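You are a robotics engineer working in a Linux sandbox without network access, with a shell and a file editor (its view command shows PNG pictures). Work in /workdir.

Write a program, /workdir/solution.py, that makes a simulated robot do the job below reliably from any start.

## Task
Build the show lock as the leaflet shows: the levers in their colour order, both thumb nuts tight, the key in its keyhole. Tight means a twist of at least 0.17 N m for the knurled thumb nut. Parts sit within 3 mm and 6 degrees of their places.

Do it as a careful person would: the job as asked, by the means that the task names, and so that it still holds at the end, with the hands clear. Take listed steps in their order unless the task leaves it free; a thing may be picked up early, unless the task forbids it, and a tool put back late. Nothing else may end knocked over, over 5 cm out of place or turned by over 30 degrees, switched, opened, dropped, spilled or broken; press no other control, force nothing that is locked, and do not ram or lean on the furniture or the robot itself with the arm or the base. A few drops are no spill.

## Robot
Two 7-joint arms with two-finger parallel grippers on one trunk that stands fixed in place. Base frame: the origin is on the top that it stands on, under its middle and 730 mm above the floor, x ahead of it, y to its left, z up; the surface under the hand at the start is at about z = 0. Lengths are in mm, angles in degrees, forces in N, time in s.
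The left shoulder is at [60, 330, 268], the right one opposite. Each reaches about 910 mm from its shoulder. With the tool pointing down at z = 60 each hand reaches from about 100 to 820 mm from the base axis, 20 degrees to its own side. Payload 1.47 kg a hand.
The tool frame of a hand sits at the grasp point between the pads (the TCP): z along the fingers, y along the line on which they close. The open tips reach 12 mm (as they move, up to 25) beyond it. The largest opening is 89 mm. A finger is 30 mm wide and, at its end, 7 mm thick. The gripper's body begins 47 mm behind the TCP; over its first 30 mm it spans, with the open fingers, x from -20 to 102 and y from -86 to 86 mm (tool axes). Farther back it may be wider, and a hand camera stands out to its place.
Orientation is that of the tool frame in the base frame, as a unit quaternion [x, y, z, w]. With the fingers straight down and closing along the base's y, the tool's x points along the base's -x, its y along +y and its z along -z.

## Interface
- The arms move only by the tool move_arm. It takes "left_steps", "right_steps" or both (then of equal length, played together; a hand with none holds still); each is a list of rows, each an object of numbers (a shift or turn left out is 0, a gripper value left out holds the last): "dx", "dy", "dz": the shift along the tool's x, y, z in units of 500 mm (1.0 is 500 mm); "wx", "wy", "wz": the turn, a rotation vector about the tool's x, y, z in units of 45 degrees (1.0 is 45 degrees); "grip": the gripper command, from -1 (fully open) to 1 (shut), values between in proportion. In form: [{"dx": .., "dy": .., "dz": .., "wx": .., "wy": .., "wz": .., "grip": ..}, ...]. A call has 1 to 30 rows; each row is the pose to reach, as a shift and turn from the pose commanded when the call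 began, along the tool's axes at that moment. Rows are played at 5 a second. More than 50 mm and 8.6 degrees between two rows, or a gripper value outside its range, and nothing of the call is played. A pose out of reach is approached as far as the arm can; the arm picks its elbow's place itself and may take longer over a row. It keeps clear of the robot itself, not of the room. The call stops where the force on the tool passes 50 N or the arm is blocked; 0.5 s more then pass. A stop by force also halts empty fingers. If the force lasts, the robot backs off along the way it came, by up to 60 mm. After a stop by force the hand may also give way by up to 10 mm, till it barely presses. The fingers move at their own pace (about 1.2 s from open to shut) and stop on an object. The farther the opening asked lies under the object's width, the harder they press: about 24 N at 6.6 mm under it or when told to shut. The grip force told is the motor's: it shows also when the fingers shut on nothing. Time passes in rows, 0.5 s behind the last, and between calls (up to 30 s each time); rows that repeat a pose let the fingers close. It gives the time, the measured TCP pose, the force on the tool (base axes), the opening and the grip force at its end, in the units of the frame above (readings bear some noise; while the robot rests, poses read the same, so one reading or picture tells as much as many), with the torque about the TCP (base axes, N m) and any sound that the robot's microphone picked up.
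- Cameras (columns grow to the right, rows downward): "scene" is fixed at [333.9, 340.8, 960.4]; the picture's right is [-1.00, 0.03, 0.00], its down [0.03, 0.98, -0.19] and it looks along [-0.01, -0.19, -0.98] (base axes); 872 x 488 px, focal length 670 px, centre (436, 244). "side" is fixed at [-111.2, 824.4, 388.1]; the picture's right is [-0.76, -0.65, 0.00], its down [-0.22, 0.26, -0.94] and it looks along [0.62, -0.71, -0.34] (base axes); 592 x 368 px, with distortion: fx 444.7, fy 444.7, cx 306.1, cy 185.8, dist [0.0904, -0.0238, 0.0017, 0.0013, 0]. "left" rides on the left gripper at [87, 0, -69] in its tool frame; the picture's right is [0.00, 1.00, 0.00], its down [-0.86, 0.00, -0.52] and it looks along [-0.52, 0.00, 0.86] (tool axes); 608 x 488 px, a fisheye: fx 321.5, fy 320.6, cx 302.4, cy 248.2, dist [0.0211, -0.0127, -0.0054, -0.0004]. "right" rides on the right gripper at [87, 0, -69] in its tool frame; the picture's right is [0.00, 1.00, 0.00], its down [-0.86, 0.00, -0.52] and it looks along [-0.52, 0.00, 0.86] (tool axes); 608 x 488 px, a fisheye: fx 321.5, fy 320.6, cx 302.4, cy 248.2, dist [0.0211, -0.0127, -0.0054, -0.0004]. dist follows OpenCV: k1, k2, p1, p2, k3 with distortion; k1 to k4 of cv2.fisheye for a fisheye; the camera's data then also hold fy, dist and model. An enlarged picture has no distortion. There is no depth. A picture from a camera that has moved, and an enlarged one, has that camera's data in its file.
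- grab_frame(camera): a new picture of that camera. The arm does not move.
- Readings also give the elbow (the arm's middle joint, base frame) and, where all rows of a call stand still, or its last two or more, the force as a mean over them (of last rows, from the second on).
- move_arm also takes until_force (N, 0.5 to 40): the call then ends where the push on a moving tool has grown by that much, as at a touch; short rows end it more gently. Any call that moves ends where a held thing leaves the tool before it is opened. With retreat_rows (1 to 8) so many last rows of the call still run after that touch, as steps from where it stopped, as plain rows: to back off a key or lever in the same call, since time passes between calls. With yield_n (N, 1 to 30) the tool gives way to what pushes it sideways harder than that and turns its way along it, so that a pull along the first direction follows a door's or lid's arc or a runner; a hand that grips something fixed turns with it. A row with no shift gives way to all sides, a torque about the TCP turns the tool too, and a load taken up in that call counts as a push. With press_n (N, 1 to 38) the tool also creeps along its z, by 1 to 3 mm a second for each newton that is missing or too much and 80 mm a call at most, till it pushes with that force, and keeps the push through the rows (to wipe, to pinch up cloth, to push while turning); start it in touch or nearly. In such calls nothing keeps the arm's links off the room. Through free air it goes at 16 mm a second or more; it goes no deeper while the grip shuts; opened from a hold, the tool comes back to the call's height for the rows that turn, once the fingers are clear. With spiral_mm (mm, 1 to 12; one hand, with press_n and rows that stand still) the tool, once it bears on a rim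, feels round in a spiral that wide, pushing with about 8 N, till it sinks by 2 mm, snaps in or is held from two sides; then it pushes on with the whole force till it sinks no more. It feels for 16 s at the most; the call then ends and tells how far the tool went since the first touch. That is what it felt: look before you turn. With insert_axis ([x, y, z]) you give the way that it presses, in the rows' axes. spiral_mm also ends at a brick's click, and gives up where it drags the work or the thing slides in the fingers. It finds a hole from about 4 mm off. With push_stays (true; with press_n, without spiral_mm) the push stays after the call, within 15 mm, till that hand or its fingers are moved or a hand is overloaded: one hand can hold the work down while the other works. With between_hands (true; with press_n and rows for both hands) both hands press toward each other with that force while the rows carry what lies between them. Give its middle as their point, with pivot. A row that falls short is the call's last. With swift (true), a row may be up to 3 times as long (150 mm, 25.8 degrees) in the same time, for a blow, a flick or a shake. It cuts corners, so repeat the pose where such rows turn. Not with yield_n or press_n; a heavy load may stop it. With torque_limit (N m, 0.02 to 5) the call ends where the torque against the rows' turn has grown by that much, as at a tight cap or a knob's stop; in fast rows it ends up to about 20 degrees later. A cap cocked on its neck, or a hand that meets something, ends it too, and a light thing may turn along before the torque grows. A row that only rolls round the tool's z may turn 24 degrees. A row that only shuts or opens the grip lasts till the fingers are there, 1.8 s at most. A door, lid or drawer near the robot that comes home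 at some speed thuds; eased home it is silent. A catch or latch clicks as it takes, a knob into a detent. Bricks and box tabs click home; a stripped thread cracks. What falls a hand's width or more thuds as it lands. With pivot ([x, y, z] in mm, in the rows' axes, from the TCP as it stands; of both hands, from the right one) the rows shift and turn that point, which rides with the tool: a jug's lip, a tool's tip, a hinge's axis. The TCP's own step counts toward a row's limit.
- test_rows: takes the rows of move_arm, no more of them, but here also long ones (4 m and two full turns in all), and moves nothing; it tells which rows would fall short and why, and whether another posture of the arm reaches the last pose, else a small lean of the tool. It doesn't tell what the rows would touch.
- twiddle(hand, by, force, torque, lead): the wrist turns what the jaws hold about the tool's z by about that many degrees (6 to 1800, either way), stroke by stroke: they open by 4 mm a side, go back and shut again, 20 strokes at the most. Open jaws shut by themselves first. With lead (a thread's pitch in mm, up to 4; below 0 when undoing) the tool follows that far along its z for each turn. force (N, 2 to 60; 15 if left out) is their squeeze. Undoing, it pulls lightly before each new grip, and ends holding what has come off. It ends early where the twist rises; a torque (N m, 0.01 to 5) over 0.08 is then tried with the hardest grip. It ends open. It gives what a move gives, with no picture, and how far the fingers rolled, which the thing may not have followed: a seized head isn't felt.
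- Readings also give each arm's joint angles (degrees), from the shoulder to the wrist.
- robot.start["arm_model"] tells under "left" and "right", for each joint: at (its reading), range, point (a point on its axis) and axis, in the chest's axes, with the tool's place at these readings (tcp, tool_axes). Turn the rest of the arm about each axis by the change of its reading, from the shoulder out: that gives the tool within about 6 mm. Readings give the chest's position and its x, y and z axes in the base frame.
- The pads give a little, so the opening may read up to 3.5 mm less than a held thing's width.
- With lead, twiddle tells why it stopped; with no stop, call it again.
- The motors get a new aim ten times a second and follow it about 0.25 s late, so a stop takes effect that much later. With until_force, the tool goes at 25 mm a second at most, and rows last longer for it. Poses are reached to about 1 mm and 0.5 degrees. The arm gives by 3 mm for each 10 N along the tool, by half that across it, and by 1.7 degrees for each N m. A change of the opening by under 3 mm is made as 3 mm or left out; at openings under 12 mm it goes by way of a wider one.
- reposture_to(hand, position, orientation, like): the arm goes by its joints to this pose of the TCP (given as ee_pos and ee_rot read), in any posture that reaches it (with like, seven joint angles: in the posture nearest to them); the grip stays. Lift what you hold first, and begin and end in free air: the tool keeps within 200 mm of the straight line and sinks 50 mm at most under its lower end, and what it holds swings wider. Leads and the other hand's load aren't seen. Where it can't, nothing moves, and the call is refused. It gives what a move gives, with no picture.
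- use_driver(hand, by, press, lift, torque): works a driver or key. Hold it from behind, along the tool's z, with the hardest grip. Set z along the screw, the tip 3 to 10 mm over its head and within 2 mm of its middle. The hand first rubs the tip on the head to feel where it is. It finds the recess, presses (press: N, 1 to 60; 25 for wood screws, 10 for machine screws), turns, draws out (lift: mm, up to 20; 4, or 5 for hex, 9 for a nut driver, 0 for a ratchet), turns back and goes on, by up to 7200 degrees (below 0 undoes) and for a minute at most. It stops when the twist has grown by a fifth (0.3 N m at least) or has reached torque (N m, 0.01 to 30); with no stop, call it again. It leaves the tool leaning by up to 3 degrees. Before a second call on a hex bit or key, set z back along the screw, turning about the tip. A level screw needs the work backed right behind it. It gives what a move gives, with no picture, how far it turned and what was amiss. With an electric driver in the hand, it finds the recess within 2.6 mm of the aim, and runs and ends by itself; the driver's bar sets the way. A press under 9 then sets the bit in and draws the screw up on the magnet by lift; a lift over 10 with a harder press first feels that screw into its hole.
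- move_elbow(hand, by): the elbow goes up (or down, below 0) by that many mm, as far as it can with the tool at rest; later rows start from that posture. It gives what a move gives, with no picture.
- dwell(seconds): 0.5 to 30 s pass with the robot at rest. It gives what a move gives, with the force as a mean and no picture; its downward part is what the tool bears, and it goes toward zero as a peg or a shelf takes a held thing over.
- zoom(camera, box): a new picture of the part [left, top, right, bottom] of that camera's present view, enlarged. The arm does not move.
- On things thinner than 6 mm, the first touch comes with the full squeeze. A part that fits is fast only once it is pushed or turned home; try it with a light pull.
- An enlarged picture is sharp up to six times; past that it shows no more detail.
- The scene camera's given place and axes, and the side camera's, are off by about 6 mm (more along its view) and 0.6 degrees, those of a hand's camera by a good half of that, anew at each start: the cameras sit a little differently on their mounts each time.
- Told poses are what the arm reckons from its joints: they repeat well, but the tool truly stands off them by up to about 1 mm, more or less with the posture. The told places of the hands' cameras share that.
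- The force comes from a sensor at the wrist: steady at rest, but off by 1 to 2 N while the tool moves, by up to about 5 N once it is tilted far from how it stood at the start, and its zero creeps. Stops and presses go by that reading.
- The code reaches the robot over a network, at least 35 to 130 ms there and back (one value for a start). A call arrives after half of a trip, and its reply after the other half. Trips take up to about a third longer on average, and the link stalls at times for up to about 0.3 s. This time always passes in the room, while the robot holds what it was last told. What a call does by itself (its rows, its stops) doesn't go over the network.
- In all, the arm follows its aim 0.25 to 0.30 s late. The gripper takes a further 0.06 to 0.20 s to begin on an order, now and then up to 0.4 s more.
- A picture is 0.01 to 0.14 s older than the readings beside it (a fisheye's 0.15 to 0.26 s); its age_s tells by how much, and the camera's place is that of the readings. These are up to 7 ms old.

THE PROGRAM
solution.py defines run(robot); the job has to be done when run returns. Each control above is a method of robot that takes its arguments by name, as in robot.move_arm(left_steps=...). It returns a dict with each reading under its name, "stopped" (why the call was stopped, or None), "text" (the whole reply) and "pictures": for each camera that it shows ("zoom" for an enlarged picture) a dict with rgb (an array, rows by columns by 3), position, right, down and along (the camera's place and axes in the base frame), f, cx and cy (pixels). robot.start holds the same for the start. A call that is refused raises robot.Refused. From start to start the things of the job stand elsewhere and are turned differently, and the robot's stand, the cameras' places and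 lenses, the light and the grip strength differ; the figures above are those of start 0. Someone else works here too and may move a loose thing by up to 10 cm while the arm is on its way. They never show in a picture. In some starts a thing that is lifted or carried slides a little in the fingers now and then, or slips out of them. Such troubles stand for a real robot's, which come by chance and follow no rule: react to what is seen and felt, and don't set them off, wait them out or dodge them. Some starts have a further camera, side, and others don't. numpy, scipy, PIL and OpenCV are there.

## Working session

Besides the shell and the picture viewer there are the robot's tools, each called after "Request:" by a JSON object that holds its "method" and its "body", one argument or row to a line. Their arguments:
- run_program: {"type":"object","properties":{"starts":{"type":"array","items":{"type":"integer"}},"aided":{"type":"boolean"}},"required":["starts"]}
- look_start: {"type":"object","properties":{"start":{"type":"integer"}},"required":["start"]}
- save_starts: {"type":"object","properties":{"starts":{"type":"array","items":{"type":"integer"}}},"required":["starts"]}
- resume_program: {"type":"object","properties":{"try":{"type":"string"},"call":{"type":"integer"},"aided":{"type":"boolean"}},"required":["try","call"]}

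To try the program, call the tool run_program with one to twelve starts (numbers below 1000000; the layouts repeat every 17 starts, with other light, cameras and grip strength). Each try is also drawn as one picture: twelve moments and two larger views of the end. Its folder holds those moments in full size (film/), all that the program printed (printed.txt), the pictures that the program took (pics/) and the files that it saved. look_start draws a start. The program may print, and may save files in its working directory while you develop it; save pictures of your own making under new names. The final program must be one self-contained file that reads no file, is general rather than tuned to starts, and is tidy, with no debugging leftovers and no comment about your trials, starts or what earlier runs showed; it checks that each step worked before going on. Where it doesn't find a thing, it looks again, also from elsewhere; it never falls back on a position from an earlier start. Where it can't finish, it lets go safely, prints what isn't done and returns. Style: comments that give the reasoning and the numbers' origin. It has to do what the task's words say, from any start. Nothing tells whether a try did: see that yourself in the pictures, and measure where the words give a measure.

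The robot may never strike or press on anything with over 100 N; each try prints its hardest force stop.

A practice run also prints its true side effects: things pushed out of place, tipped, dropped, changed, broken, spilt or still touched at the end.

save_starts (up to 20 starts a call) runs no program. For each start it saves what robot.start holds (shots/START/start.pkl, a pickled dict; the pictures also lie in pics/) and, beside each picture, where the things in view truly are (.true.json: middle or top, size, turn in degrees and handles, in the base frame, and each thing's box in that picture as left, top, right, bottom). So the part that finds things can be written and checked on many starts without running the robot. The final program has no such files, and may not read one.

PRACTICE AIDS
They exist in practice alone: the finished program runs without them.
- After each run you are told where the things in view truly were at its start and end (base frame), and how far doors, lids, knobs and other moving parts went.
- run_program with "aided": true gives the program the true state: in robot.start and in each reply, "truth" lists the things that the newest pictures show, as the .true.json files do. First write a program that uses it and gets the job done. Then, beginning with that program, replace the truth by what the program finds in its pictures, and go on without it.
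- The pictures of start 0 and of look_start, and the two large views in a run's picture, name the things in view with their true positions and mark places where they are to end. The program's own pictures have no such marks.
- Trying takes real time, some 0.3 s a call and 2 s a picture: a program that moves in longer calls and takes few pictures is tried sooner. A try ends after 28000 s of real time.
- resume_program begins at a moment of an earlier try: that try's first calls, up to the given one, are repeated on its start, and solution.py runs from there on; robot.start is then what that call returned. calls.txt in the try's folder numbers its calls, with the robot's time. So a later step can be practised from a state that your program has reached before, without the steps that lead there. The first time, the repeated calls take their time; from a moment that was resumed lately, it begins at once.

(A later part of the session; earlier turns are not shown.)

```bash
cd /workdir && cat src/45_job.py src/50_table.py && grep -n "KEY\|BLOCK" src/25_parts.py
```

```text
# ---------------------------------------------------------------------------------------
# The job: which parts, in what order, where they go and how they are held
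# ---------------------------------------------------------------------------------------

# pose is the tool's in the part's frame; the penalty ranks grips that would all do.
Grip = namedtuple("Grip", "pose width penalty", defaults=(0.0,))
# A place where the pads can close on a part, across its x, y or z, or on a round section.
Pinch = namedtuple("Pinch", "point across width")
X, Y, Z, ROUND = 0, 1, 2, None
ALL_ROUND = range(0, 360, 20)
# Any farther, and the camera (positive tilts) or the gripper's body would meet the table.
TILTS = (0, 15, -15, 25, 35, -30, -45, -55)


def grips(x, y, tip, width, yaws, penalty=0.0):
    """Upright grips with the finger tips at (x, y, tip)."""
    return [Grip(downward(x, y, tip + tip_reach(width), yaw), width, penalty) for yaw in yaws]


def corner_grips(frame, x, z, depth, width, yaws_and_tilts, penalty):
    """Tilted grips. The fingers' lower edge passes through (x, 0, z) and ends depth beyond it."""
    return [Grip(frame @ downward(x, 0, z, yaw, tilt) @ pose(-15 * np.sign(tilt), 0, depth - tip_reach(width)),
                 width, penalty) for yaw, tilt in yaws_and_tilts]


@dataclass(eq=False)
class Part:
    name: str
    shape: Shape
    colour: str
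    patch: tuple             # least and greatest area of that colour, seen from above
    period: int = 360        # it is the same after this turn; 0 if it is round
    rests: tuple = (0,)      # heights at which it waits
    seat: np.ndarray = None  # its place in the case
    entry: float = 0.0       # height of its underside just above what it has to go into or over
    grips: list = field(default_factory=list)    # those that it can be put in with
    pinches: list = field(default_factory=list)  # for moving it to a better place first
    turners: list = field(default_factory=list)  # grips for turning it right side up
    flips: bool = False      # it is the same upside down
    snag: float = 6.0        # least height above its place at which it could get stuck
    pose: np.ndarray = None  # on the table, or in the case once it is seated
    seated: bool = False
    last_seen: np.ndarray = None
    failed: list = field(default_factory=list)   # poses that have been tried in vain
    fumbles: int = 0         # how often in a row it could not be taken

    @property
    def turns(self):
        return range(0, 360, self.period) if self.period else ALL_ROUND

    def failures(self, T, within=15):
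        return sum(np.abs(between(T, U)).max() < within for U in self.failed)

    def off_upright(self, down):
        """How far it would be from lying as it can be put in from; the key may lie flat."""
        turn = angle(down, -UP)
        return abs(turn - 90) if self.shape is KEY else min(turn, 180 - turn) if self.flips else turn

    def pinch_grips(self):
        """Ways to pinch it however it lies, with the tool tilted about its closing line."""
        floor = self.shape.lowest(self.pose) + 0.8
        for point, across, width in self.pinches:
            point, axis = apply(self.pose, point), self.pose[:3, Z if across is ROUND else across]
            bearing, rise = np.degrees(np.arctan2(axis[1], axis[0])), 90 - angle(axis, UP)
            if across is ROUND:
                sides = product(ALL_ROUND if abs(rise) > 72 else (bearing, bearing + 180), [0])
            else:
                # A slight lean is put right by the pads as they close.
                roll = rise * (abs(rise) > 8)
                sides = [(bearing - 90, roll), (bearing + 90, -roll)] if abs(rise) < 35 else []
            for (yaw, roll), tilt, x in product(sides, TILTS, range(-10, 11, 5)):
                # The point lies x off the pads' middle, and no deeper in than the floor allows.
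                T = pose(*point, yaw, roll=roll) @ downward(0, 0, 0, 0, tilt)
                T = T @ pose(-x, 0, -tip_reach(width))
                deepest = (apply(T, hand_points(width + 2))[:, 2].min() - floor) / -T[2, 2]
                for depth in np.arange(min(9, deepest), min(2.5, point[2] - floor - 0.6), -3):
                    grip = inv(self.pose) @ T @ pose(z=depth)
                    if not self.shape.contains(apply(grip, pad_points(width))).any():
                        yield Grip(grip, width, (abs(tilt) + abs(roll) + abs(x)) / 10 + (9 - depth) / 2)

    def presses(self):
        """Ways to set the shut fingers on top of it."""
        points = apply(self.pose, self.shape.whole.points)
        middle = apply(self.pose, self.shape.balance)
        for spot in [middle, *(0.7 * points + 0.3 * middle)[::len(points) // 8]]:
            under = np.linalg.norm(points[:, :2] - spot[:2], axis=1) < 16
            for yaw, tilt in product(range(0, 360, 30), (0, 25)) if under.any() else ():
                yield from corner_grips(inv(self.pose) @ pose(*spot[:2], 0, yaw), 0, points[under, 2].max(),
                                        0, 0, [(0, tilt)], np.linalg.norm(spot - middle) / 10 + tilt / 5)


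def parts_in_order():
    parts = [
        # No finger fits between latch and wall, so it is held where its head sticks out. Where
        # the robot's own body is in the way there, the hand leans over the case.
        Part("latch bar", LATCH, "steel", (300, 1800), seat=pose(25, 33, FLOOR), entry=RIM + 3,
             grips=grips(43, 0, 3, 13.4, [0]) + corner_grips(pose(), 28, 24, 23, 13.4, [(0, 25)], 6),
             pinches=[Pinch((31, 0, 10), Y, 13.4), Pinch((31, 0, 10), Z, 20),
                      Pinch((37, -4, 10), X, 27.9), Pinch((37, -4, 16), X, 27.9),
                      *(Pinch((x, 0, 4), *side) for x in (-25, 0) for side in ((Y, 5.7), (Z, 8)))]),
        # The pivot stands at the very end of the bolt's slot; 0.3 mm inward gives it room.
        Part("bolt", BOLT, "brass", (1300, 4000), seat=pose(21.4, 2, FLOOR), entry=RIM + 3,
             grips=grips(36.9, 0, 7, 37.4, [90, 270]),
             pinches=[Pinch((30, 0, 10.6), Y, 21.6), Pinch((34, 0, 10.6), Z, 20),
                      Pinch((44, 0, 10.6), Y, 21.6), Pinch((44, 0, 10.6), Z, 20),
                      Pinch((36.9, 0, 11), X, 37.4), Pinch((36.9, 0, 16), X, 37.4),
                      Pinch((0, 0, 1.8), Y, 16)]),
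        # Holding the sleeve 3 mm off centre keeps the fingers from the wall.
        Part("sleeve", SLEEVE, "copper", (50, 600), seat=pose(*KEYWAY, FLOOR), entry=FLOOR + 7,
             grips=grips(0, 3, 13, 15, [90, 270]), flips=True, snag=4,
             pinches=[Pinch((0, 0, z), ROUND, 15) for z in (4.5, 11.5, 18.5)]
             + [Pinch((0, 0, 11.5), Z, 23)]),
        Part("follower", FOLLOWER, "brass", (130, 900), 180, seat=pose(*FOLLOWER_SEAT, FLOOR),
             entry=FLOOR + 7, grips=grips(0, 0, 25.3, 13.6, ALL_ROUND), snag=3.5,
             pinches=[Pinch((0, 0, z), ROUND, 13.6) for z in (3, 25, 29)] + [Pinch((0, 0, 16), Z, 32)])]
    # Levers are held at the window end, where the fingers miss the sleeve. On their ribs the
    # finger tips can reach below them.
    for layer, name in enumerate(("red", "blue", "gold", "green", "purple")):
        parts.append(Part(name + " lever", LEVER, name.replace("gold", "brass"), (700, 2200),
                          rests=(18, 0), seat=pose(-1, 2, FLOOR + 3.55 + 3 * layer), entry=RIM + 3,
                          grips=grips(27, 0, -1.5, 30, [0, 180]) + grips(27, 0, 0.3, 30, [0, 180], 9),
                          pinches=[Pinch((3, 0, 1.5), Y, 30), Pinch((18, 0, 1.5), Y, 30),
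                                   Pinch((-0.2, 0, 1.5), X, 58.5), Pinch((22, 0, 1.5), Z, 3),
                                   Pinch((-15, 0, 1.5), Z, 3)],
                          turners=corner_grips(pose(z=3, roll=180), 23, 0.2, 0, 30,
                                               [(180, 25), (0, -50)], 3)))
    parts += [
        Part("collar", COLLAR, "steel", (40, 330), 0, (18, 0), seat=pose(*PIVOT, FLOOR + 18.55),
             entry=RIM + 3, grips=grips(0, 0, 0.8, 15, ALL_ROUND), flips=True, snag=3,
             pinches=[Pinch((0, 0, 2.5), ROUND, 15), Pinch((0, 0, 2.5), Z, 4.6)]),
        Part("cover", COVER, "black", (130, 750), rests=(18, 9, 0), seat=pose(0, 0, RIM + 0.1),
             entry=STUD_TOP + 3, grips=grips(-4, 10, 8, 17, [0, 180]),
             pinches=[Pinch((-4, 10, 17), ROUND, 17)])]
    parts += [Part("nut", NUT, "brass", (250, 750), 0, seat=pose(*stud, RIM + 4.05),
                   entry=STUD_TOP + 3, grips=grips(0, 0, 4.5, 23, ALL_ROUND),
                   pinches=[Pinch((0, 0, z), ROUND, 23) for z in (6, 11)] + [Pinch((0, 0, 6.5), Z, 13)])
              for stud in STUDS]
    # The key is held across its bow, so that the camera sees its ring and its bit. If it lies
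    # flat, the hand leans one way to take it and the other way to put it in.
    flat = [grip for side in (0, 180) for grip in corner_grips(
        pose(yaw=side, pitch=90), -64.5, -0.9, 0, 25.8, [(180, -45), (180, -55), (0, 35)], 20)]
    # It can lean farthest toward its bit; with its foot that way too, it leans less.
    return parts + [Part("key", KEY, "steel", (200, 1000), entry=RIM + 8, snag=12,
                         seat=pose(KEYWAY[0], KEYWAY[1] - 0.5, FLOOR),
                         grips=grips(0, 0, 52, 25.8, [0, 180]) + flat,
                         pinches=[Pinch((0, 0, 64.5), Y, 25.8), Pinch((0, -4.3, 12), Y, 14.7)])]


# ---------------------------------------------------------------------------------------
# The table from above: where the hand has room, and where a part may be
# ---------------------------------------------------------------------------------------

def disc(size):
    return cv2.getStructuringElement(cv2.MORPH_ELLIPSE, (int(size), int(size)))


def opened(mask, size):
    return cv2.morphologyEx(mask.astype(np.uint8), cv2.MORPH_OPEN, np.ones((size, size))) > 0


def covered(view, uv, things, margin):
    """Which of these picture coordinates the things cover, with a margin in pixels."""
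    mask = np.zeros(view.image.shape[:2], np.uint8)
    for shape, T in things:
        for block in shape.blocks:
            cv2.fillConvexPoly(mask, cv2.convexHull(view.project(apply(T, block)).astype(np.int32)), 1)
    mask = cv2.dilate(mask, disc(2 * margin + 1))
    return cv2.remap(mask, uv.astype(np.float32), None, cv2.INTER_NEAREST) > 0


class TableMap:
    """A plan of the table in cells of a square millimetre."""

    def __init__(self, feet):
        self.grid = plan_grid(330, 150, 0, 430, 610, 1.0)
        self.free = np.zeros(self.grid.shape[:2], bool)
        self.whiteness = np.zeros(self.free.shape, np.int16)
        self.leaflet = np.zeros(self.free.shape)  # its height
        # How far each cell is from the robot's own feet. They hide and shade the mat round them.
        self.apart = np.min([np.linalg.norm(self.grid[..., :2] - centre, axis=2) - radius
                             for centre, radius in feet], axis=0)

    def add(self, view):
        """Wherever one picture shows the mat, nothing stands; paper is white in most of them."""
        uv = view.project(self.grid)
        rays = self.grid - view.eye
        good = view.covers(uv) & (np.hypot(rays[..., 0], rays[..., 1]) < -1.3 * rays[..., 2])
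        good &= ~covered(view, uv, view.blockers, 6)
        rgb, mat = view.colours(uv), mat_colour(view.image)
        self.free |= opened(coloured(rgb, mat, "mat") & good, 7)
        self.whiteness += good * (2 * coloured(rgb, mat, "steel") - 1)
        self.raise_leaflet()

    def raise_leaflet(self):
        """White paper beyond the parts is a leaflet, which rises 1.6 mm for each mm, up to 270 mm.

        Its upper half hangs over the mat, so there it counts for nothing that the mat was seen.
        """
        white = opened((self.whiteness > 0) & ~self.free & (self.grid[..., 0] > 450), 6)
        paper = np.cumsum(cv2.dilate(white.astype(np.uint8), np.ones((41, 1))), axis=1) > 0
        upper_half = np.cumsum(paper & ~self.free, axis=1) > 80
        self.leaflet = np.minimum(1.6 * np.cumsum(paper, axis=1), 270) * (~self.free | upper_half)

    def cells(self, points):
        return np.round(points[..., :2] - self.grid[0, 0, :2]).astype(np.int32)

    def index(self, points):
        return tuple(np.clip(self.cells(points)[:, ::-1], 0, np.array(self.free.shape) - 1).T)

    def on_mat(self, points):
        return self.free[self.index(points)].all()

    def in_leaflet(self, points):
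        return (np.maximum(points[:, 2], 0) < self.leaflet[self.index(points)]).any()

    def explain(self, shape, T):
        """What the pictures showed here is a known thing, which is drawn wherever it now is."""
        mask = np.zeros(self.free.shape, np.uint8)
        cv2.fillConvexPoly(mask, cv2.convexHull(self.cells(apply(T, shape.corners))), 1)
        mask = cv2.dilate(mask, disc(17)) > 0
        self.whiteness[mask] = 0
        if shape.lowest(T) < 5:
            self.free |= mask
        self.raise_leaflet()

    def room(self, things, clutter):
        """Returns a function: by how many mm (up to 14) do these points miss everything?

        clutter is the height assumed for whatever is neither mat nor known.
        """
        # To the left of the last of the mat, the table has ended.
        table = np.cumsum(self.free[::-1], axis=0)[::-1] > 0
        unknown = opened(table & ~self.free, 3) & (self.apart > 30)
        heights = np.select([self.apart < 0, self.leaflet > 0, unknown],
                            [999, self.leaflet, clutter]).astype(np.float32)
        for shape, T in things:
            for prism, block in zip(shape.prisms, shape.blocks):
                corners = apply(T, block)
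                cells = self.cells(corners)
                upright = lean_of(T @ prism.frame) < 10
                line = cells[len(cells) // 2:] if upright else cv2.convexHull(cells)
                layer = cv2.fillPoly(np.zeros_like(heights), [line], corners[:, 2].max())
                heights = np.maximum(heights, layer)
        margins = np.array([0, 1, 2, 4, 8, 14])
        layers = np.array([cv2.dilate(heights, disc(2 * m + 1)) for m in margins])

        def room(points):
            i, j = self.index(points)
            # Finger tips may just graze what they stand over; the arm gives that much.
            return margins[(points[:, 2] + 0.5 > layers[:, i, j]).all(1)].max(initial=-1)
        return room


def colour_mark(shape):
    """The point of an upright shape that the middle of its patch of colour shows."""
    return {CASE: (0, 0, 30), BLOCK: (0, 0, 30), COVER: (-4, 10, 16), LATCH: (10, 0, 12),
            BOLT: (6, 0, 12)}.get(shape, (0, 0, 0.6 * shape.high[2]))


def patches(view, part, lookalikes=(), fallen=False):
    """Places where the picture shows about as much of the part's colour as the part has.

    A fallen part may show much less of it, and lie on anything.
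    """
    cell, half = 1.2, 0.8 * view.eye[2]
    grid = plan_grid(*view.eye[:2], part.rests[0] + colour_mark(part.shape)[2], half, half, cell)
    uv = view.project(grid)
    seen = view.covers(uv) & (np.linalg.norm(grid[..., :2] - view.eye[:2], axis=2) < half)
    seen &= ~covered(view, uv, view.blockers, 6)
    rgb, mat = view.colours(uv), mat_colour(view.image)
    ground, wood = coloured(rgb, mat, "mat"), coloured(rgb, mat, "wood")
    mask = coloured(rgb, mat, part.colour) & ~ground & seen & ~covered(view, uv, lookalikes, 2)
    mask = cv2.morphologyEx(opened(mask, 2).astype(np.uint8), cv2.MORPH_CLOSE,
                            disc(7 if part.shape.radius > 35 and part.colour == "steel" else 3))
    # Things lie on the mat or on wooden rests; the leaflet's pictures do not.
    ground |= wood & (len(part.rests) > 1 or fallen)
    ground |= coloured(rgb, mat, "black") & fallen
    _, labels, stats, centres = cv2.connectedComponentsWithStats(mask)
    cut = set(labels[cv2.dilate((~seen).astype(np.uint8), disc(5)) > 0])
    least, most = np.multiply(part.patch, (0.3, 1.5) if fallen else 1) / cell ** 2
    found = []
    for label, (_, _, width, depth, count) in enumerate(stats):
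        compact = max(width, depth) * cell < 2 * part.shape.radius + part.shape.high[2] + 4
        if label not in cut and compact and least < count < most:
            spot = grid[0, 0] + np.r_[centres[label] * cell, 0]
            near = (np.linalg.norm(grid - spot, axis=2) < part.shape.radius + 25) & seen
            if ground[near].mean() > (0.15 if fallen else 0.3):
                found.append(spot)
    return sorted(found, key=lambda spot: np.linalg.norm(spot - view.eye))


def heed_colour(view, part, mat, spot):
    """Lets only edges by a lever's colour count, lest its shape be fitted to another lever."""
    if part.shape is LEVER:
        # Brightened, so that its shaded sides count too. Brass that mirrors the mat looks olive.
        names = ("brass", "olive") if part.colour == "brass" else (part.colour,)
        mask = opened(sum(coloured(1.8 * view.image, mat, name) for name in names), 2)
        margin = 2 * view.picture["f"] / np.linalg.norm(spot - view.eye)
        view.heeded = cv2.dilate(mask.astype(np.uint8), disc(2 * margin))
    return view


def yaw_step(shape):
    """Between turns so close together, the part's ends move by less than 3 mm."""
    return np.clip(150 / shape.radius, 2.5, 10)


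def recognise(part, view, spot):
    """Tries the part upright, at every turn and resting height, about the spot of its colour."""
    shape, mark, fits = part.shape, colour_mark(part.shape), []
    for rest in part.rests:
        # The cover may have slid half off its rest.
        leans = [(12, 0), (-12, 0), (0, 14), (0, -14)] if rest == 9 else [(0, 0)]
        poses = [pose(*view.along(spot, rest + mark[2]), yaw, *lean) @ inv(pose(*mark))
                 for yaw in np.arange(0, part.period or 1, yaw_step(shape)) for lean in leans]
        starts = search(shape, view, poses, 6 + 0.15 * shape.radius, 4)
        fits.append(best_fit(shape, starts, [view], lying_freedom(shape)))
    return max(fits, key=lambda f: f.score)


@cache
def attitudes(part, level):
    """Directions of the part that may point down, on level ground or else anywhere."""
    # A spiral spreads them evenly, 20 degrees apart.
    z, a = np.linspace(-1, 1, 101), 2.4 * np.arange(101)
    chosen = []
    for down in np.c_[np.sqrt(1 - z * z) * np.cos(a), np.sqrt(1 - z * z) * np.sin(a), z]:
        down = part.shape.settles(down) if level else down
        # Long things do not come to rest on end, nor the cover with its knob down.
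        on_end = np.ptp(part.shape.corners @ down) > 75 or part.shape is COVER and down[2] > 0
        if not on_end and all(angle(apply(pose(yaw=turn), down), other) > 12
                              for other in chosen for turn in part.turns):
            chosen.append(down)
    return chosen


def recognise_fallen(part, view, spot, known, level):
    """Tries the part in those attitudes, on whatever is known to be there."""
    shape, ray = part.shape, np.array([view.along(spot, z) for z in range(70, 0, -1)])
    floor = max(ray[other.contains(apply(inv(T), ray)), 2].max(initial=0) for other, T in known)
    poses = []
    for down in attitudes(part, level):
        T = shape.laid(pose(), down)
        centre = apply(T, shape.centre)
        poses += [pose(*view.along(spot, floor + centre[2]), yaw) @ pose(*-centre) @ T
                  for yaw in np.arange(0, 360, 1.5 * yaw_step(shape))]
    # Seen edge on it would fit any straight line; such poses are left to views from elsewhere.
    sizes = np.array([ConvexHull(view.project(apply(T, shape.corners))).volume for T in poses])
    poses = list(compress(poses, sizes > 0.4 * sizes.max()))
    starts = search(shape.whole, view, poses, 10 + 0.6 * shape.radius, 12)
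    return best_fit(shape.whole, starts, [view], (9, 9, 9, 12, 12, 12), 3,
                    [thing for thing in known if thing[0] is not COVER])


def lying_freedom(shape):
    """A thing at rest may have shifted and turned, but hardly risen or tipped."""
    if shape is COVER:
        return 9, 9, 9, 9, 9, 9
    return 9, 9, (5 if shape is CASE else 0.5), 0.3, 0.3, 9


6:PIVOT, FOLLOWER_SEAT, KEYWAY = (-22, 2), (-45, 26), (2, -27)
17:                Prism(outline(arc(*KEYWAY, 10.4, -72, 252), arc(*KEYWAY, 8.1, 247, -67)),
56:                    [arc(*FOLLOWER_SEAT, 7.8), keyhole(*KEYWAY, 4.2, 5.1, 12.55),
63:KEY = Shape(Prism(arc(0, 0, 3), 0, 53, edges="foot sides"),
69:BLOCK = Shape(Prism(rect(-22, 22, -22, 22, 3.2), 0, 30, [keyhole(0, 3.85, 3.6, 3.65, 12.35)]),
71:KEY_IN_BLOCK = pose(0, 4.1, 6, roll=2)
```

```bash
cd /workdir && cat src/65_plan.py && cat dev/keytest.py && cat dev/edit.py
```

```text
# ---------------------------------------------------------------------------------------
# Planning: which arm, which grip, and by way of which place
# ---------------------------------------------------------------------------------------

LATCH_OUT = 13.0  # the latch goes in this far out, so that the fingers stay outside the wall
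SLACK = 10.0      # the fingers come down this much wider than the part
SNUG = 5.0        # or this much, where there is no more room
CLUTTER = 18.0    # the rests are this high; few other things on the mat are higher

Plan = namedtuple("Plan", "cost arm grip gap target", defaults=(None,))


def hover(T):
    """Where the hand waits and looks: 115 mm off, partly above and partly behind."""
    return raised(T @ pose(z=-69), 46)


def lift(part, T):
    """The way up with a part, slowly off its rest; the key has to leave its block as well."""
    return raised(T, 12), raised(T, 46 if part.shape is KEY else 13), hover(T)


def pushing(grip, out):
    """The shut fingers, leaning as in that grip, with their edge this far from the latch's nose."""
    # The nose, at y = -6, meets the middle of one finger, 16 mm above its tip.
    return downward(51 + out, -2.5, 20, 0, 180 - lean_of(grip.pose)) @ pose(-15, 0, 16 - tip_reach(0))


def release(arm, part, grip):
    """The best attitude in which to let a held part go: cost, pose, and its pose at rest.

    Best is to end upright, with little to topple and little to fall once the hand is down.
    """
    shape, hand = part.shape, apply(grip.pose, hand_points(grip.width + SNUG))
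    attitudes = [np.eye(4)] + [pose(pitch=180)] * part.flips
    attitudes += [downward(0, 0, 0, 0, tilt) @ inv(grip.pose) for tilt in range(-70, 61, 5)]
    options = []
    for T in attitudes:
        if 180 - lean_of(T @ grip.pose) < arm.most_tilt:
            down = shape.settles(-T[2, :3])
            low = min(shape.lowest(T), apply(T, hand)[:, 2].min())
            cost = part.off_upright(down) / 3 + angle(-T[2, :3], down) / 8 + shape.lowest(T) - low
            T = pose(*-apply(T, shape.centre)[:2], -low) @ T
            options.append((cost, T, down))
    cost, T, down = min(options, key=lambda option: option[0])
    return cost, T, shape.laid(T, down)


class Planner(Bench):
    def endings(self, part):
        """Every way to put the part in that leaves the hand room."""
        # The grips are made to fit the inside of the case; only the key's lean over it.
        room = self.map.room(self.things(part) if part is self.key else self.surroundings(part), 0)
        for arm, grip, turn in product(self.arms, part.grips, part.turns):
            target = part.seat @ pose(LATCH_OUT * (part.shape is LATCH), yaw=turn)
            T = self.case.pose @ target @ grip.pose
            if room(apply(T, hand_points(grip.width))) >= 2:
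                cost = 1.5 * arm.strain(T) + grip.penalty + 4 * part.failures(T)
                yield Plan(cost, arm, grip, grip.width + SNUG, target)

    def approaches(self, part):
        """Returns a function: the ways in which the arms can come at the part with a grip."""
        room, wary = (self.map.room(self.ribs_and_things(part), height) for height in (CLUTTER, 45))

        def ways(grip):
            T = part.pose @ grip.pose
            # Shutting a little too far shows whether anything else would be caught as well.
            if lean_of(T) < 122 or room(apply(T, hand_points(max(0, grip.width - 2)))) < 0:
                return []
            options = []
            for slack, tightness in ((SLACK, 0), (SNUG, 2)) if grip.width else ((0, 0),):
                points = hand_points(grip.width + slack)
                points = np.vstack([apply(T @ pose(z=-back), points) for back in (0, 15, 40)])
                if (margin := room(points)) >= 0:
                    options.append((16 / (2 + margin) + tightness + 4 * (wary(points) < 0), slack))
            if not options:
                return []
            cost, slack = min(options)
            return [Plan(cost + 8 * part.failures(T) + arm.strain(T) + 3 * (arm is not self.active),
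                         arm, grip, grip.width + slack) for arm in self.arms if arm.strain(T) < np.inf]
        return ways

    def can_work(self, arm, part, T, gap):
        """The robot keeps clear of its own left foot, so toward that a little must be to spare."""
        toward = self.left.shoulder[:2] - T[:2, 3]
        if np.linalg.norm(toward) < 220 and abs(arm.gap - gap) > 3.5:
            # Reach is tested with the fingers as they stand.
            arm.set_gap(gap)
        return arm.reaches(hover(T), T, pose(*2 * unit(toward)) @ T, *lift(part, T))

    def first_in_reach(self, part, plans, stations):
        """The cheapest plan whose stations, each a pose and a gap, its arm can reach."""
        plans, tested = sorted((p for p in plans if p.cost < np.inf), key=lambda p: p.cost), {}
        for arm in dict.fromkeys(p.arm for p in plans):
            self.use(arm)
            for plan in [p for p in plans if p.arm is arm][:150]:
                for T, gap in stations(plan):
                    key = arm.side, (np.round(T, 2) + 0.0).tobytes()
                    if key not in tested:
                        tested[key] = self.can_work(arm, part, T, gap)
                    if not tested[key]:
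                        break
                else:
                    return plan
        return None

    def plan(self, part):
        """How to take the part, if it can be; without a target it has to be moved first."""
        def at_part(plan):
            return [(part.pose @ plan.grip.pose, plan.gap)]

        def at_case(plan):
            push = self.case.pose @ part.seat @ pushing(plan.grip, LATCH_OUT + 5), 0
            return ([(self.case.pose @ plan.target @ plan.grip.pose, plan.grip.width + SNUG)]
                    + [push] * (part.shape is LATCH))

        ways, every = self.approaches(part), [e for e in self.endings(part) if e.cost < np.inf]
        # It is only turned over if there is no way to put it in as it lies.
        every = [e for e in every if lean_of(part.pose @ e.grip.pose) > 122] or every
        # Rather than come to an awkward ending, or one that has failed, the part changes hands.
        for most in (20, 45):
            endings = [ending for ending in every if ending.cost - ending.grip.penalty < most]
            direct = [way._replace(cost=way.cost + ending.cost, target=ending.target)
                      for ending in endings for way in ways(ending.grip) if way.arm is ending.arm]
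            self.ending = self.first_in_reach(part, direct, lambda plan: at_part(plan) + at_case(plan))
            if self.ending:
                return self.ending
            self.ending = self.first_in_reach(part, endings, at_case)
            if self.ending:
                break
        else:
            raise OutOfReach(f"no arm can reach the place of the {part.name}")
        moves = []
        for grip in chain(part.pinch_grips(), part.turners):
            moves += [way._replace(cost=way.cost + grip.penalty + release(way.arm, part, grip)[0])
                      for way in ways(grip)]
        return self.first_in_reach(part, moves, at_part)

    def plan_drag(self, part, goal):
        """Where to set the shut fingers on the part, to draw it along to that pose."""
        ways, room = self.approaches(part), self.map.room(self.ribs_and_things(part), CLUTTER)
        track = [part.pose @ step(share * between(part.pose, goal)) for share in np.linspace(0, 1, 9)]
        plans = [way._replace(cost=way.cost + grip.penalty) for grip in part.presses()
                 if all(room(apply(T @ grip.pose, hand_points(0))) >= 0 for T in track)
                 for way in ways(grip)]
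        return self.first_in_reach(part, plans, lambda p: [(T @ p.grip.pose, 0) for T in track[::8]])

    def ways_out(self, part):
        """Poses to which a hemmed-in part could be dragged for a better hold, the best first."""
        room = self.map.room(self.ribs_and_things(part), CLUTTER)
        points, holds = apply(part.pose, part.shape.whole.points), list(part.pinch_grips())
        hands = [apply(part.pose @ grip.pose, hand_points(grip.width + SNUG))
                 for grip in holds[::len(holds) // 40 + 1] + part.grips]
        # It may lean on something at first, but must not plough on through it.
        leeway = 16 * (room(points + 4 * UP) < 0)

        def merit(v):
            track = np.linspace(0, v, int(np.linalg.norm(v) / 7) + 1)[1:]
            margins = np.array([[room(points + u + up * UP) for up in (1, 4, 10)] for u in track])
            ploughed = np.linalg.norm(track[margins[:, 1] < 0], axis=1).max(initial=0)
            return (np.mean(np.minimum(margins, 8) + 8 * (margins >= 0))
                    - 2 * max(0, ploughed - leeway) - 20 * (margins[-1, 1] < 0)
                    + 10 * any(room(hand + v) >= 1 for hand in hands)
                    - np.linalg.norm(v) / 30 + self.chance.uniform(0, 1))

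        shifts = [apply(pose(yaw=a), [length, 0, 0])
                  for a, length in product(range(0, 360, 15), (15, 30, 60, 100, 150))]
        return [pose(*v) @ part.pose for v in sorted(shifts, key=merit, reverse=True)[:6]]

    def plan_slide(self):
        """How to slide the case away from the left foot, and by what shift.

        42 mm keeps it within the 5 cm that anything may end from where it was.
        """
        case, room = self.case, self.map.room(self.surroundings(), CLUTTER)
        plans = [way for ways in [self.approaches(case)] for grip in case.grips for way in ways(grip)]
        away = unit((case.pose[:3, 3] - self.left.shoulder) * [1, 1, 0])
        footprint = apply(case.pose, CASE.points) * [1, 1, 0]
        for length, turn in product((42, 28), (0, 25, -25, 50, -50)):
            shift = length * apply(pose(yaw=turn), away)
            ends = case.pose, pose(*shift) @ case.pose
            if min(room(footprint + share * shift) for share in (0.5, 1)) >= 2:
                if plan := self.first_in_reach(case, plans, lambda p: [(T @ p.grip.pose, p.gap) for T in ends]):
                    return plan, shift
        return None, None

    def free_place(self, arm, part):
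        """Where on the mat this arm can let the part go, and how the part will lie there."""
        room, grip, then = self.map.room(self.ribs_and_things(part), 45), self.held, self.ending
        _, T, resting = release(arm, part, grip)
        tool, next_tool = T @ grip.pose, resting @ then.grip.pose
        points = [apply(U, part.shape.points[::6]) * [1, 1, 0] for U in (T, resting)]
        # What stands about may be taller than assumed, so the wrist keeps well above it.
        hand = hand_points(grip.width + SLACK)
        points.append(apply(tool, hand) - np.outer(hand[:, 2] < -120, 60 * UP))
        ready = lean_of(next_tool) > 122
        if ready:
            points.append(apply(next_tool, hand_points(then.grip.width + SLACK)))
        points, options = np.vstack(points).clip((-np.inf, -np.inf, 0)), []
        for x, y in product(range(160, 480, 20), range(-140, 500, 20)):
            if room(np.array([[x, y, 0]])) == 14 and self.map.on_mat(np.array([[x, y + 90, 0]])):
                for place in (pose(x, y, 0, yaw) for yaw in range(0, 360, 30)):
                    margin = room(apply(place, points))
                    if margin >= 4 and (cost := arm.strain(place @ tool)) < np.inf:
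                        cost += 24 / margin + 4 * part.failures(place, within=50)
                        cost += then.arm.strain(place @ next_tool if ready else place @ tool)
                        # Both arms are at ease from 230 mm off the left foot.
                        cost += max(0, 230 - np.linalg.norm((x, y) - self.left.shoulder[:2])) / 10
                        options.append((cost + np.linalg.norm((place - arm.pose)[:2, 3]) / 300, place))
        for _, place in sorted(options, key=lambda option: option[0])[:60]:
            if arm.reaches(hover(place @ tool), place @ tool):
                part.failed.append(place)
                return place @ T, place @ resting
        raise Trouble(f"there is no free place for the {part.name}")



# ---- key test (debug only)
def _assemble(s):
    sleeve,cover,key=s.parts[2],s.parts[10],s.key
    for p in (sleeve,cover,key): s.persist(s.install,p); s.done.append(p)
    def again(part,mode):
        key.pose,key.seated=s.where(key),False
        plan=s.plan(key); s.come_to(key,plan); s.take(key,plan); arm=plan.arm
        if mode=='drop':
            spot=s.case.pose[:3,3]+[s.chance.uniform(40,110),s.chance.uniform(130,170),0]
            spot=spot if s.case.pose[1,3]<250 else s.case.pose[:3,3]+[20,-150,0]
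            T=downward(spot[0],spot[1],150,yaw_of(arm.pose)+180); arm.travel(T); arm.rest(); _say('DROP'); arm.set_gap(50); arm.rest(); arm.set_gap(0)
            s.back_off(key); return True
        s.insert(arm,key,plan.target); key.pose,key.seated=plan.target,True
        if mode=='rough': arm.set_gap(40); s.let_go(arm); log('ROUGH'); s.inspect(key)
        return True
    for mode in ('plain','rough','plain','rough','drop'):
        log('MODE',mode); s.persist(lambda p: again(p,mode),key); s.persist(s.install,key)
Builder.assemble=_assemble
ATTEMPTS=10
_say0=_say
def _say(*a):
    log('PRINT',*a); __import__('builtins').print(f'[{_NOW[0]:.0f}s]',*[str(x).replace('Another attempt is needed: ','! ')[:90] for x in a])
def sub(f,a,b,n=1):
    f='/workdir/'+f; s=open(f).read(); assert a in s,(f,a[:60]); open(f,'w').write(s.replace(a,b) if n==0 else s.replace(a,b,n))
def between(f,a,b,new):
    f='/workdir/'+f; s=open(f).read(); i=s.index(a); j=s.index(b,i) if b else len(s); open(f,'w').write(s[:i]+new+s[j:])
```

```bash
cd /workdir && cat dev/l.sh dev/om.py; ls runs | tail -12; cat src/25_parts.py | sed -n 58,74p; cat src/30_vision.py | sed -n 95,186p
```

```text
#!/bin/bash
# l.sh RUN from to [all]: log lines between sim times
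f=/workdir/runs/$1/log.txt
awk -v a=$2 -v b=$3 '{t=substr($1,2)+0} t>=a&&t<=b' $f | if [ -n "$4" ]; then cat; else grep -v "^[^]]*\] *\(  \|travel\|feel\|settle\)"; fi | cut -c1-${W:-210}
# usage: om.py RUN size cols call1 call2 ... -> /tmp/k.png (overlays by call number)
import sys,glob; from PIL import Image
run,size,cols=sys.argv[1],int(sys.argv[2]),int(sys.argv[3])
fs=[sorted(glob.glob(f'/workdir/runs/{run}/o{int(c):04d}_*.jpg'))[-1] for c in sys.argv[4:]]
W=Image.new('RGB',(size*cols,size*((len(fs)+cols-1)//cols)))
for i,f in enumerate(fs):
    im=Image.open(f); im=im.resize((size,int(size*im.height/im.width)),Image.LANCZOS); W.paste(im,(size*(i%cols),size*(i//cols)))
W.save('/tmp/k.png')
023_start78
023_start80
023_start81
023_start85
024_start86
024_start88
024_start92
024_start93
024_start96
024_start97
024_start98
024_start99
              Prism(arc(-4, 10, 7), 3.95, 18.6, edges=""),
              Prism(arc(-4, 10, 8.47), 18.6, 22.05, edges="top foot"))
NUT = Shape(Prism(arc(0, 0, 7), 0, 4, [arc(0, 0, 3.36)], ""),
            Prism(arc(0, 0, 12.04), 4, 12.5, [arc(0, 0, 3.36)]),
            Prism(arc(0, 0, 11.5), 12.5, 13, [arc(0, 0, 3.86)]), spacing=0.5)
KEY = Shape(Prism(arc(0, 0, 3), 0, 53, edges="foot sides"),
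            Prism(rect(-1.3, 1.3, -11.2, -2), 4, 17.7, edges=""),
            Prism(arc(0, 0, 12.8), -2, 2, [arc(-3, 0, 5.6)], "top foot under sides",
                  pose(z=64.5, pitch=90)), spacing=0.6)

# What the parts wait on: the key in a block, each lever on a rib of the rack.
BLOCK = Shape(Prism(rect(-22, 22, -22, 22, 3.2), 0, 30, [keyhole(0, 3.85, 3.6, 3.65, 12.35)]),
              spacing=0.8)
KEY_IN_BLOCK = pose(0, 4.1, 6, roll=2)
RIB = Shape(Prism(rect(-42, 42, -30, 30), 0, 8), Prism(rect(-27, 27, -7, 7), 8, 18))



def fit(shape, T, views, freedom, reach=2.5, others=(), axes=None):
    """Moves the shape from pose T until its edges lie on those of the pictures.

    freedom is how far (mm, degrees) it may plausibly be from T, along and about axes, which
    ride on the shape and are level unless given. Rounded edges make a thing look some 0.15 mm
    fatter or thinner with the light; that is fitted too, lest it be taken for a change of
    distance. The score is the share of the visible edge that is found within 0.3 mm or 1.3 pixels.
    """
    axes = inv(T) @ pose(*apply(T, shape.centre)) if axes is None else axes
    start, stiffness, fat = T @ axes, np.diag(1 / np.square([*freedom, 0.15])), 0.0
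    nudges = [axes @ step(0.01 * e) @ inv(axes) for e in np.eye(6)]

    def compare(view, seen):
        local, outward = shape.points[seen] + fat * shape.outward[seen], shape.outward[seen]
        points = apply(T, local)
        normals, miss = find_edges(view, points, shape.tangents[seen] @ T[:3, :3].T, span)
        nudged = np.array([apply(T @ d, local) for d in nudges] + [apply(T, local + 0.01 * outward)])
        return normals, miss, 100 * ((view.project(nudged) - view.project(points)) * normals).sum(2).T

    for n, span in enumerate(np.r_[np.geomspace(reach, 0.5, 7), 0.5, 0.5]):
        if n % 4 == 0:
            showing = [view.shows(shape, T, others) for view in views]
            if min(seen.sum() for seen in showing) < 20:
                return Fit(T, 0.0)
        normals, miss, J = map(np.concatenate, zip(*map(compare, views, showing)))
        found, move = np.isfinite(miss), np.zeros(7)
        J, miss, strayed = J[found], miss[found], np.r_[between(start, T @ axes), fat]
        for _ in range(4):
            # Neighbouring points err alike, so each counts as a measurement good to 0.4 mm.
            weight = 1 / (1 + ((miss - J @ move) / (0.35 * span)) ** 2) ** 2 / 0.4 ** 2
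            move = np.linalg.solve((J.T * weight) @ J + stiffness,
                                   (J.T * weight) @ miss - stiffness @ strayed)
        T, fat = T @ axes @ step(move[:6]) @ inv(axes), np.clip(fat + move[6], -0.3, 0.3)
    limit = np.maximum(0.3, 1.3 * np.linalg.norm(normals[found], axis=1))
    found[found] = np.abs(miss - J @ move) < limit
    # The short edges across a long thing count for as much as all those along it.
    normals = unit(normals)
    weight = (normals @ inv(normals.T @ normals / len(normals) + 0.05 * np.eye(2)) * normals).sum(1)
    return Fit(T, np.average(found, weights=weight))


def best_fit(shape, starts, *arguments, **options):
    return max((fit(shape, T, *arguments, **options) for T in starts), key=lambda f: f.score)


def plan_grid(x, y, z, half_x, half_y, cell):
    gx, gy = np.meshgrid(np.arange(-half_x, half_x, cell), np.arange(-half_y, half_y, cell))
    return np.stack([gx + x, gy + y, np.full_like(gx, z)], -1)


def search(shape, view, poses, spread, best=5):
    """Slides each of the poses (all about one spot) up to spread mm in x and y over the picture.

    The picture is flattened onto the plane of the shape's edges, where a shift of the shape is
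    a shift of its image. Edge directions are compared as doubled angles, so that it does not
    matter which side is the brighter. Returns the best few distinct poses.
    """
    cell = np.clip(shape.radius / 70, 0.3, 1.0)
    spot = np.median(apply(poses[0], shape.points), axis=0)
    spot[:2] = apply(poses[0], shape.centre)[:2]

    def flatten(points):
        rays = points - view.eye
        return (view.eye + rays * ((spot[2] - view.eye[2]) / rays[:, 2:]) - spot) @ [1, 1j, 0]

    drawings = []
    for T in poses:
        seen = shape.shows(apply(inv(T), view.eye))
        at = flatten(apply(T, shape.points[seen]))
        along = flatten(apply(T, shape.points[seen] + 0.1 * shape.tangents[seen])) - at
        drawings.append((at, -along ** 2 / np.abs(along) / np.abs(along).sum()))
    half = max(np.abs(at).max() for at, _ in drawings) + 2
    uv = view.project(plan_grid(*spot, half + spread, half + spread, cell))
    flat = cv2.GaussianBlur(view.colours(uv), (0, 0), 0.8)
    g = cv2.Sobel(flat, cv2.CV_32F, 1, 0) / 8 + 1j * cv2.Sobel(flat, cv2.CV_32F, 0, 1) / 8
    edges = (g ** 2).sum(2) / ((np.abs(g) ** 2).sum(2) + 4.0 ** 2) * (view.covers(uv) & view.heeds(uv))
    edges = cv2.GaussianBlur(np.dstack([edges.real, edges.imag]).astype(np.float32), (0, 0), 1.2)
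    results = []
    for T, (at, weight) in zip(poses, drawings):
        template = np.zeros((int(2 * half / cell),) * 2 + (2,), np.float32)
        rows, columns = np.round((np.array([at.imag, at.real]) + half) / cell).astype(int)
        np.add.at(template, (rows, columns), np.c_[weight.real, weight.imag])
        _, value, _, (dx, dy) = cv2.minMaxLoc(cv2.matchTemplate(edges, template, cv2.TM_CCORR))
        results.append((value, pose(dx * cell - spread, dy * cell - spread) @ T))
    chosen = []
    for _, T in sorted(results, key=lambda r: -r[0]):
        if len(chosen) < best and all(np.abs(between(T, U)).max() > 5 for U in chosen):
            chosen.append(T)
    return chosen
```

```bash
cd /workdir && grep -n "MODE\|PRINT\|ROUGH" runs/024_start88/log.txt | cut -c1-150 | head -40; grep -n "held" runs/024_start88/log.txt | grep -i key | cut -c1-200 | head -50
```

```text
144:[408s c240] MODE plain
168:[457s c275] MODE rough
236:[542s c341] PRINT Another attempt is needed: the key does not go in.
264:[624s c384] ROUGH
282:[667s c412] PRINT Another attempt is needed: the key is not to be seen in its place.
291:[696s c429] MODE plain
312:[749s c465] MODE rough
331:[785s c491] ROUGH
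342:[808s c509] MODE drop
351:[843s c526] PRINT DROP
401:[947s c594] PRINT Another attempt is needed: the left arm has fallen short of its goal.
465:[1125s c689] PRINT Another attempt is needed: the key is not to be seen in its place.
478:[1166s c712] PRINT The lock is built.
482:[1178s c717] PRINT real 1328 s, cpu 77
128:[376s c220] look_at_held key change [-0.71 -0.49  0.02 -0.14 -0.17  0.07] gap 25.5
131:[386s c224] look_at_held key change [-0.03  0.27  0.53 -0.33  0.15  0.08] gap 25.5
135:[391s c229] look_at_held key change [ 0.01 -0.18  0.25 -0.04  0.02  0.07] gap 25.5
153:[428s c255] look_at_held key change [-0.73 -0.2  -0.09 -0.23  0.01 -0.07] gap 25.5
156:[435s c259] look_at_held key change [-0.13  0.52  0.46 -0.08  0.46  0.17] gap 25.5
160:[440s c264] look_at_held key change [ 0.01 -0.27 -0.01  0.07  0.05  0.1 ] gap 25.5
175:[470s c287] look_at_held key change [-0.55 -0.28 -0.05 -0.28  0.01  0.  ] gap 25.5
179:[476s c291] look_at_held key change [-0.04  0.01  0.61 -0.15  0.19  0.08] gap 25.5
184:[483s c296] look_at_held key change [ 0.34 -0.05 -0.48 -0.13 -0.99  0.03] gap 25.5
193:[491s c303] look_at_held key change [-0.04 -0.28  0.17 -0.05  0.17 -0.11] gap 25.5
202:[500s c310] look_at_held key change [ 0.29  0.06 -0.22 -0.13 -0.82 -0.09] gap 25.5
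211:[512s c319] look_at_held key change [-0.55  0.08  0.51  0.12  1.56  0.04] gap 25.5
220:[522s c327] look_at_held key change [-1.18 -0.21 -2.03  0.2   1.56  0.07] gap 25.5
229:[534s c336] look_at_held key change [ 0.36  0.46 -0.24  0.2  -1.2   0.09] gap 25.5
252:[594s c369] look_at_held key change [ 0.64 -0.76 -0.01 -0.45 -0.02  0.94] gap 26.0
255:[609s c374] look_at_held key change [-0.21  0.35 -0.55 -0.78  0.27  1.08] gap 26.0
259:[614s c379] look_at_held key change [-0.29  0.03  0.09 -0.    0.68  0.12] gap 26.0
298:[720s c444] look_at_held key change [-0.13 -0.73 -0.12 -0.6   0.09 -0.1 ] gap 25.5
301:[727s c448] look_at_held key change [-0.57 -0.02 -0.11 -0.25  1.76  0.02] gap 25.5
305:[732s c453] look_at_held key change [-0.04  0.02 -0.2   0.06  0.16 -0.04] gap 25.5
319:[763s c477] look_at_held key change [-0.63  0.22 -0.04  0.29 -0.1  -0.21] gap 25.2
322:[769s c481] look_at_held key change [-0.21  0.47 -0.1   0.12  0.68 -0.02] gap 25.2
326:[774s c486] look_at_held key change [ 0.01  0.17 -0.17  0.06 -0.02 -0.  ] gap 25.2
349:[821s c521] look_at_held key change [-0.56  0.52 -0.05  0.27  0.08 -0.06] gap 25.5
380:[910s c571] look_at_held key change [ 0.33 -0.96 -0.38 -0.64  0.36  0.94] gap 26.0
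383:[925s c576] look_at_held key change [-0.28  0.27  0.04 -0.68  0.6   0.82] gap 26.0
387:[930s c581] look_at_held key change [-0.01  0.22 -0.63 -0.2  -0.28  0.17] gap 26.0
395:[939s c589] look_at_held key change [ 0.09  0.05 -0.22 -0.45 -0.58  0.85] gap 26.0
418:[1014s c627] look_at_held key change [-0.29  0.26  0.13 -0.09  0.4   0.3 ] gap 26.0
432:[1062s c650] look_at_held key change [-0.02 -0.14 -0.23 -0.21 -0.    0.12] gap 26.0
436:[1076s c655] look_at_held key change [-0.88  0.74 -2.25  0.65  2.72 -1.67] gap 26.0
441:[1083s c660] look_at_held key change [-2.65  0.23  1.96 -1.19 -0.45  2.32] gap 26.0
449:[1092s c667] look_at_held key change [ 0.03 -0.13 -0.13 -0.06 -0.11  0.18] gap 26.0
```

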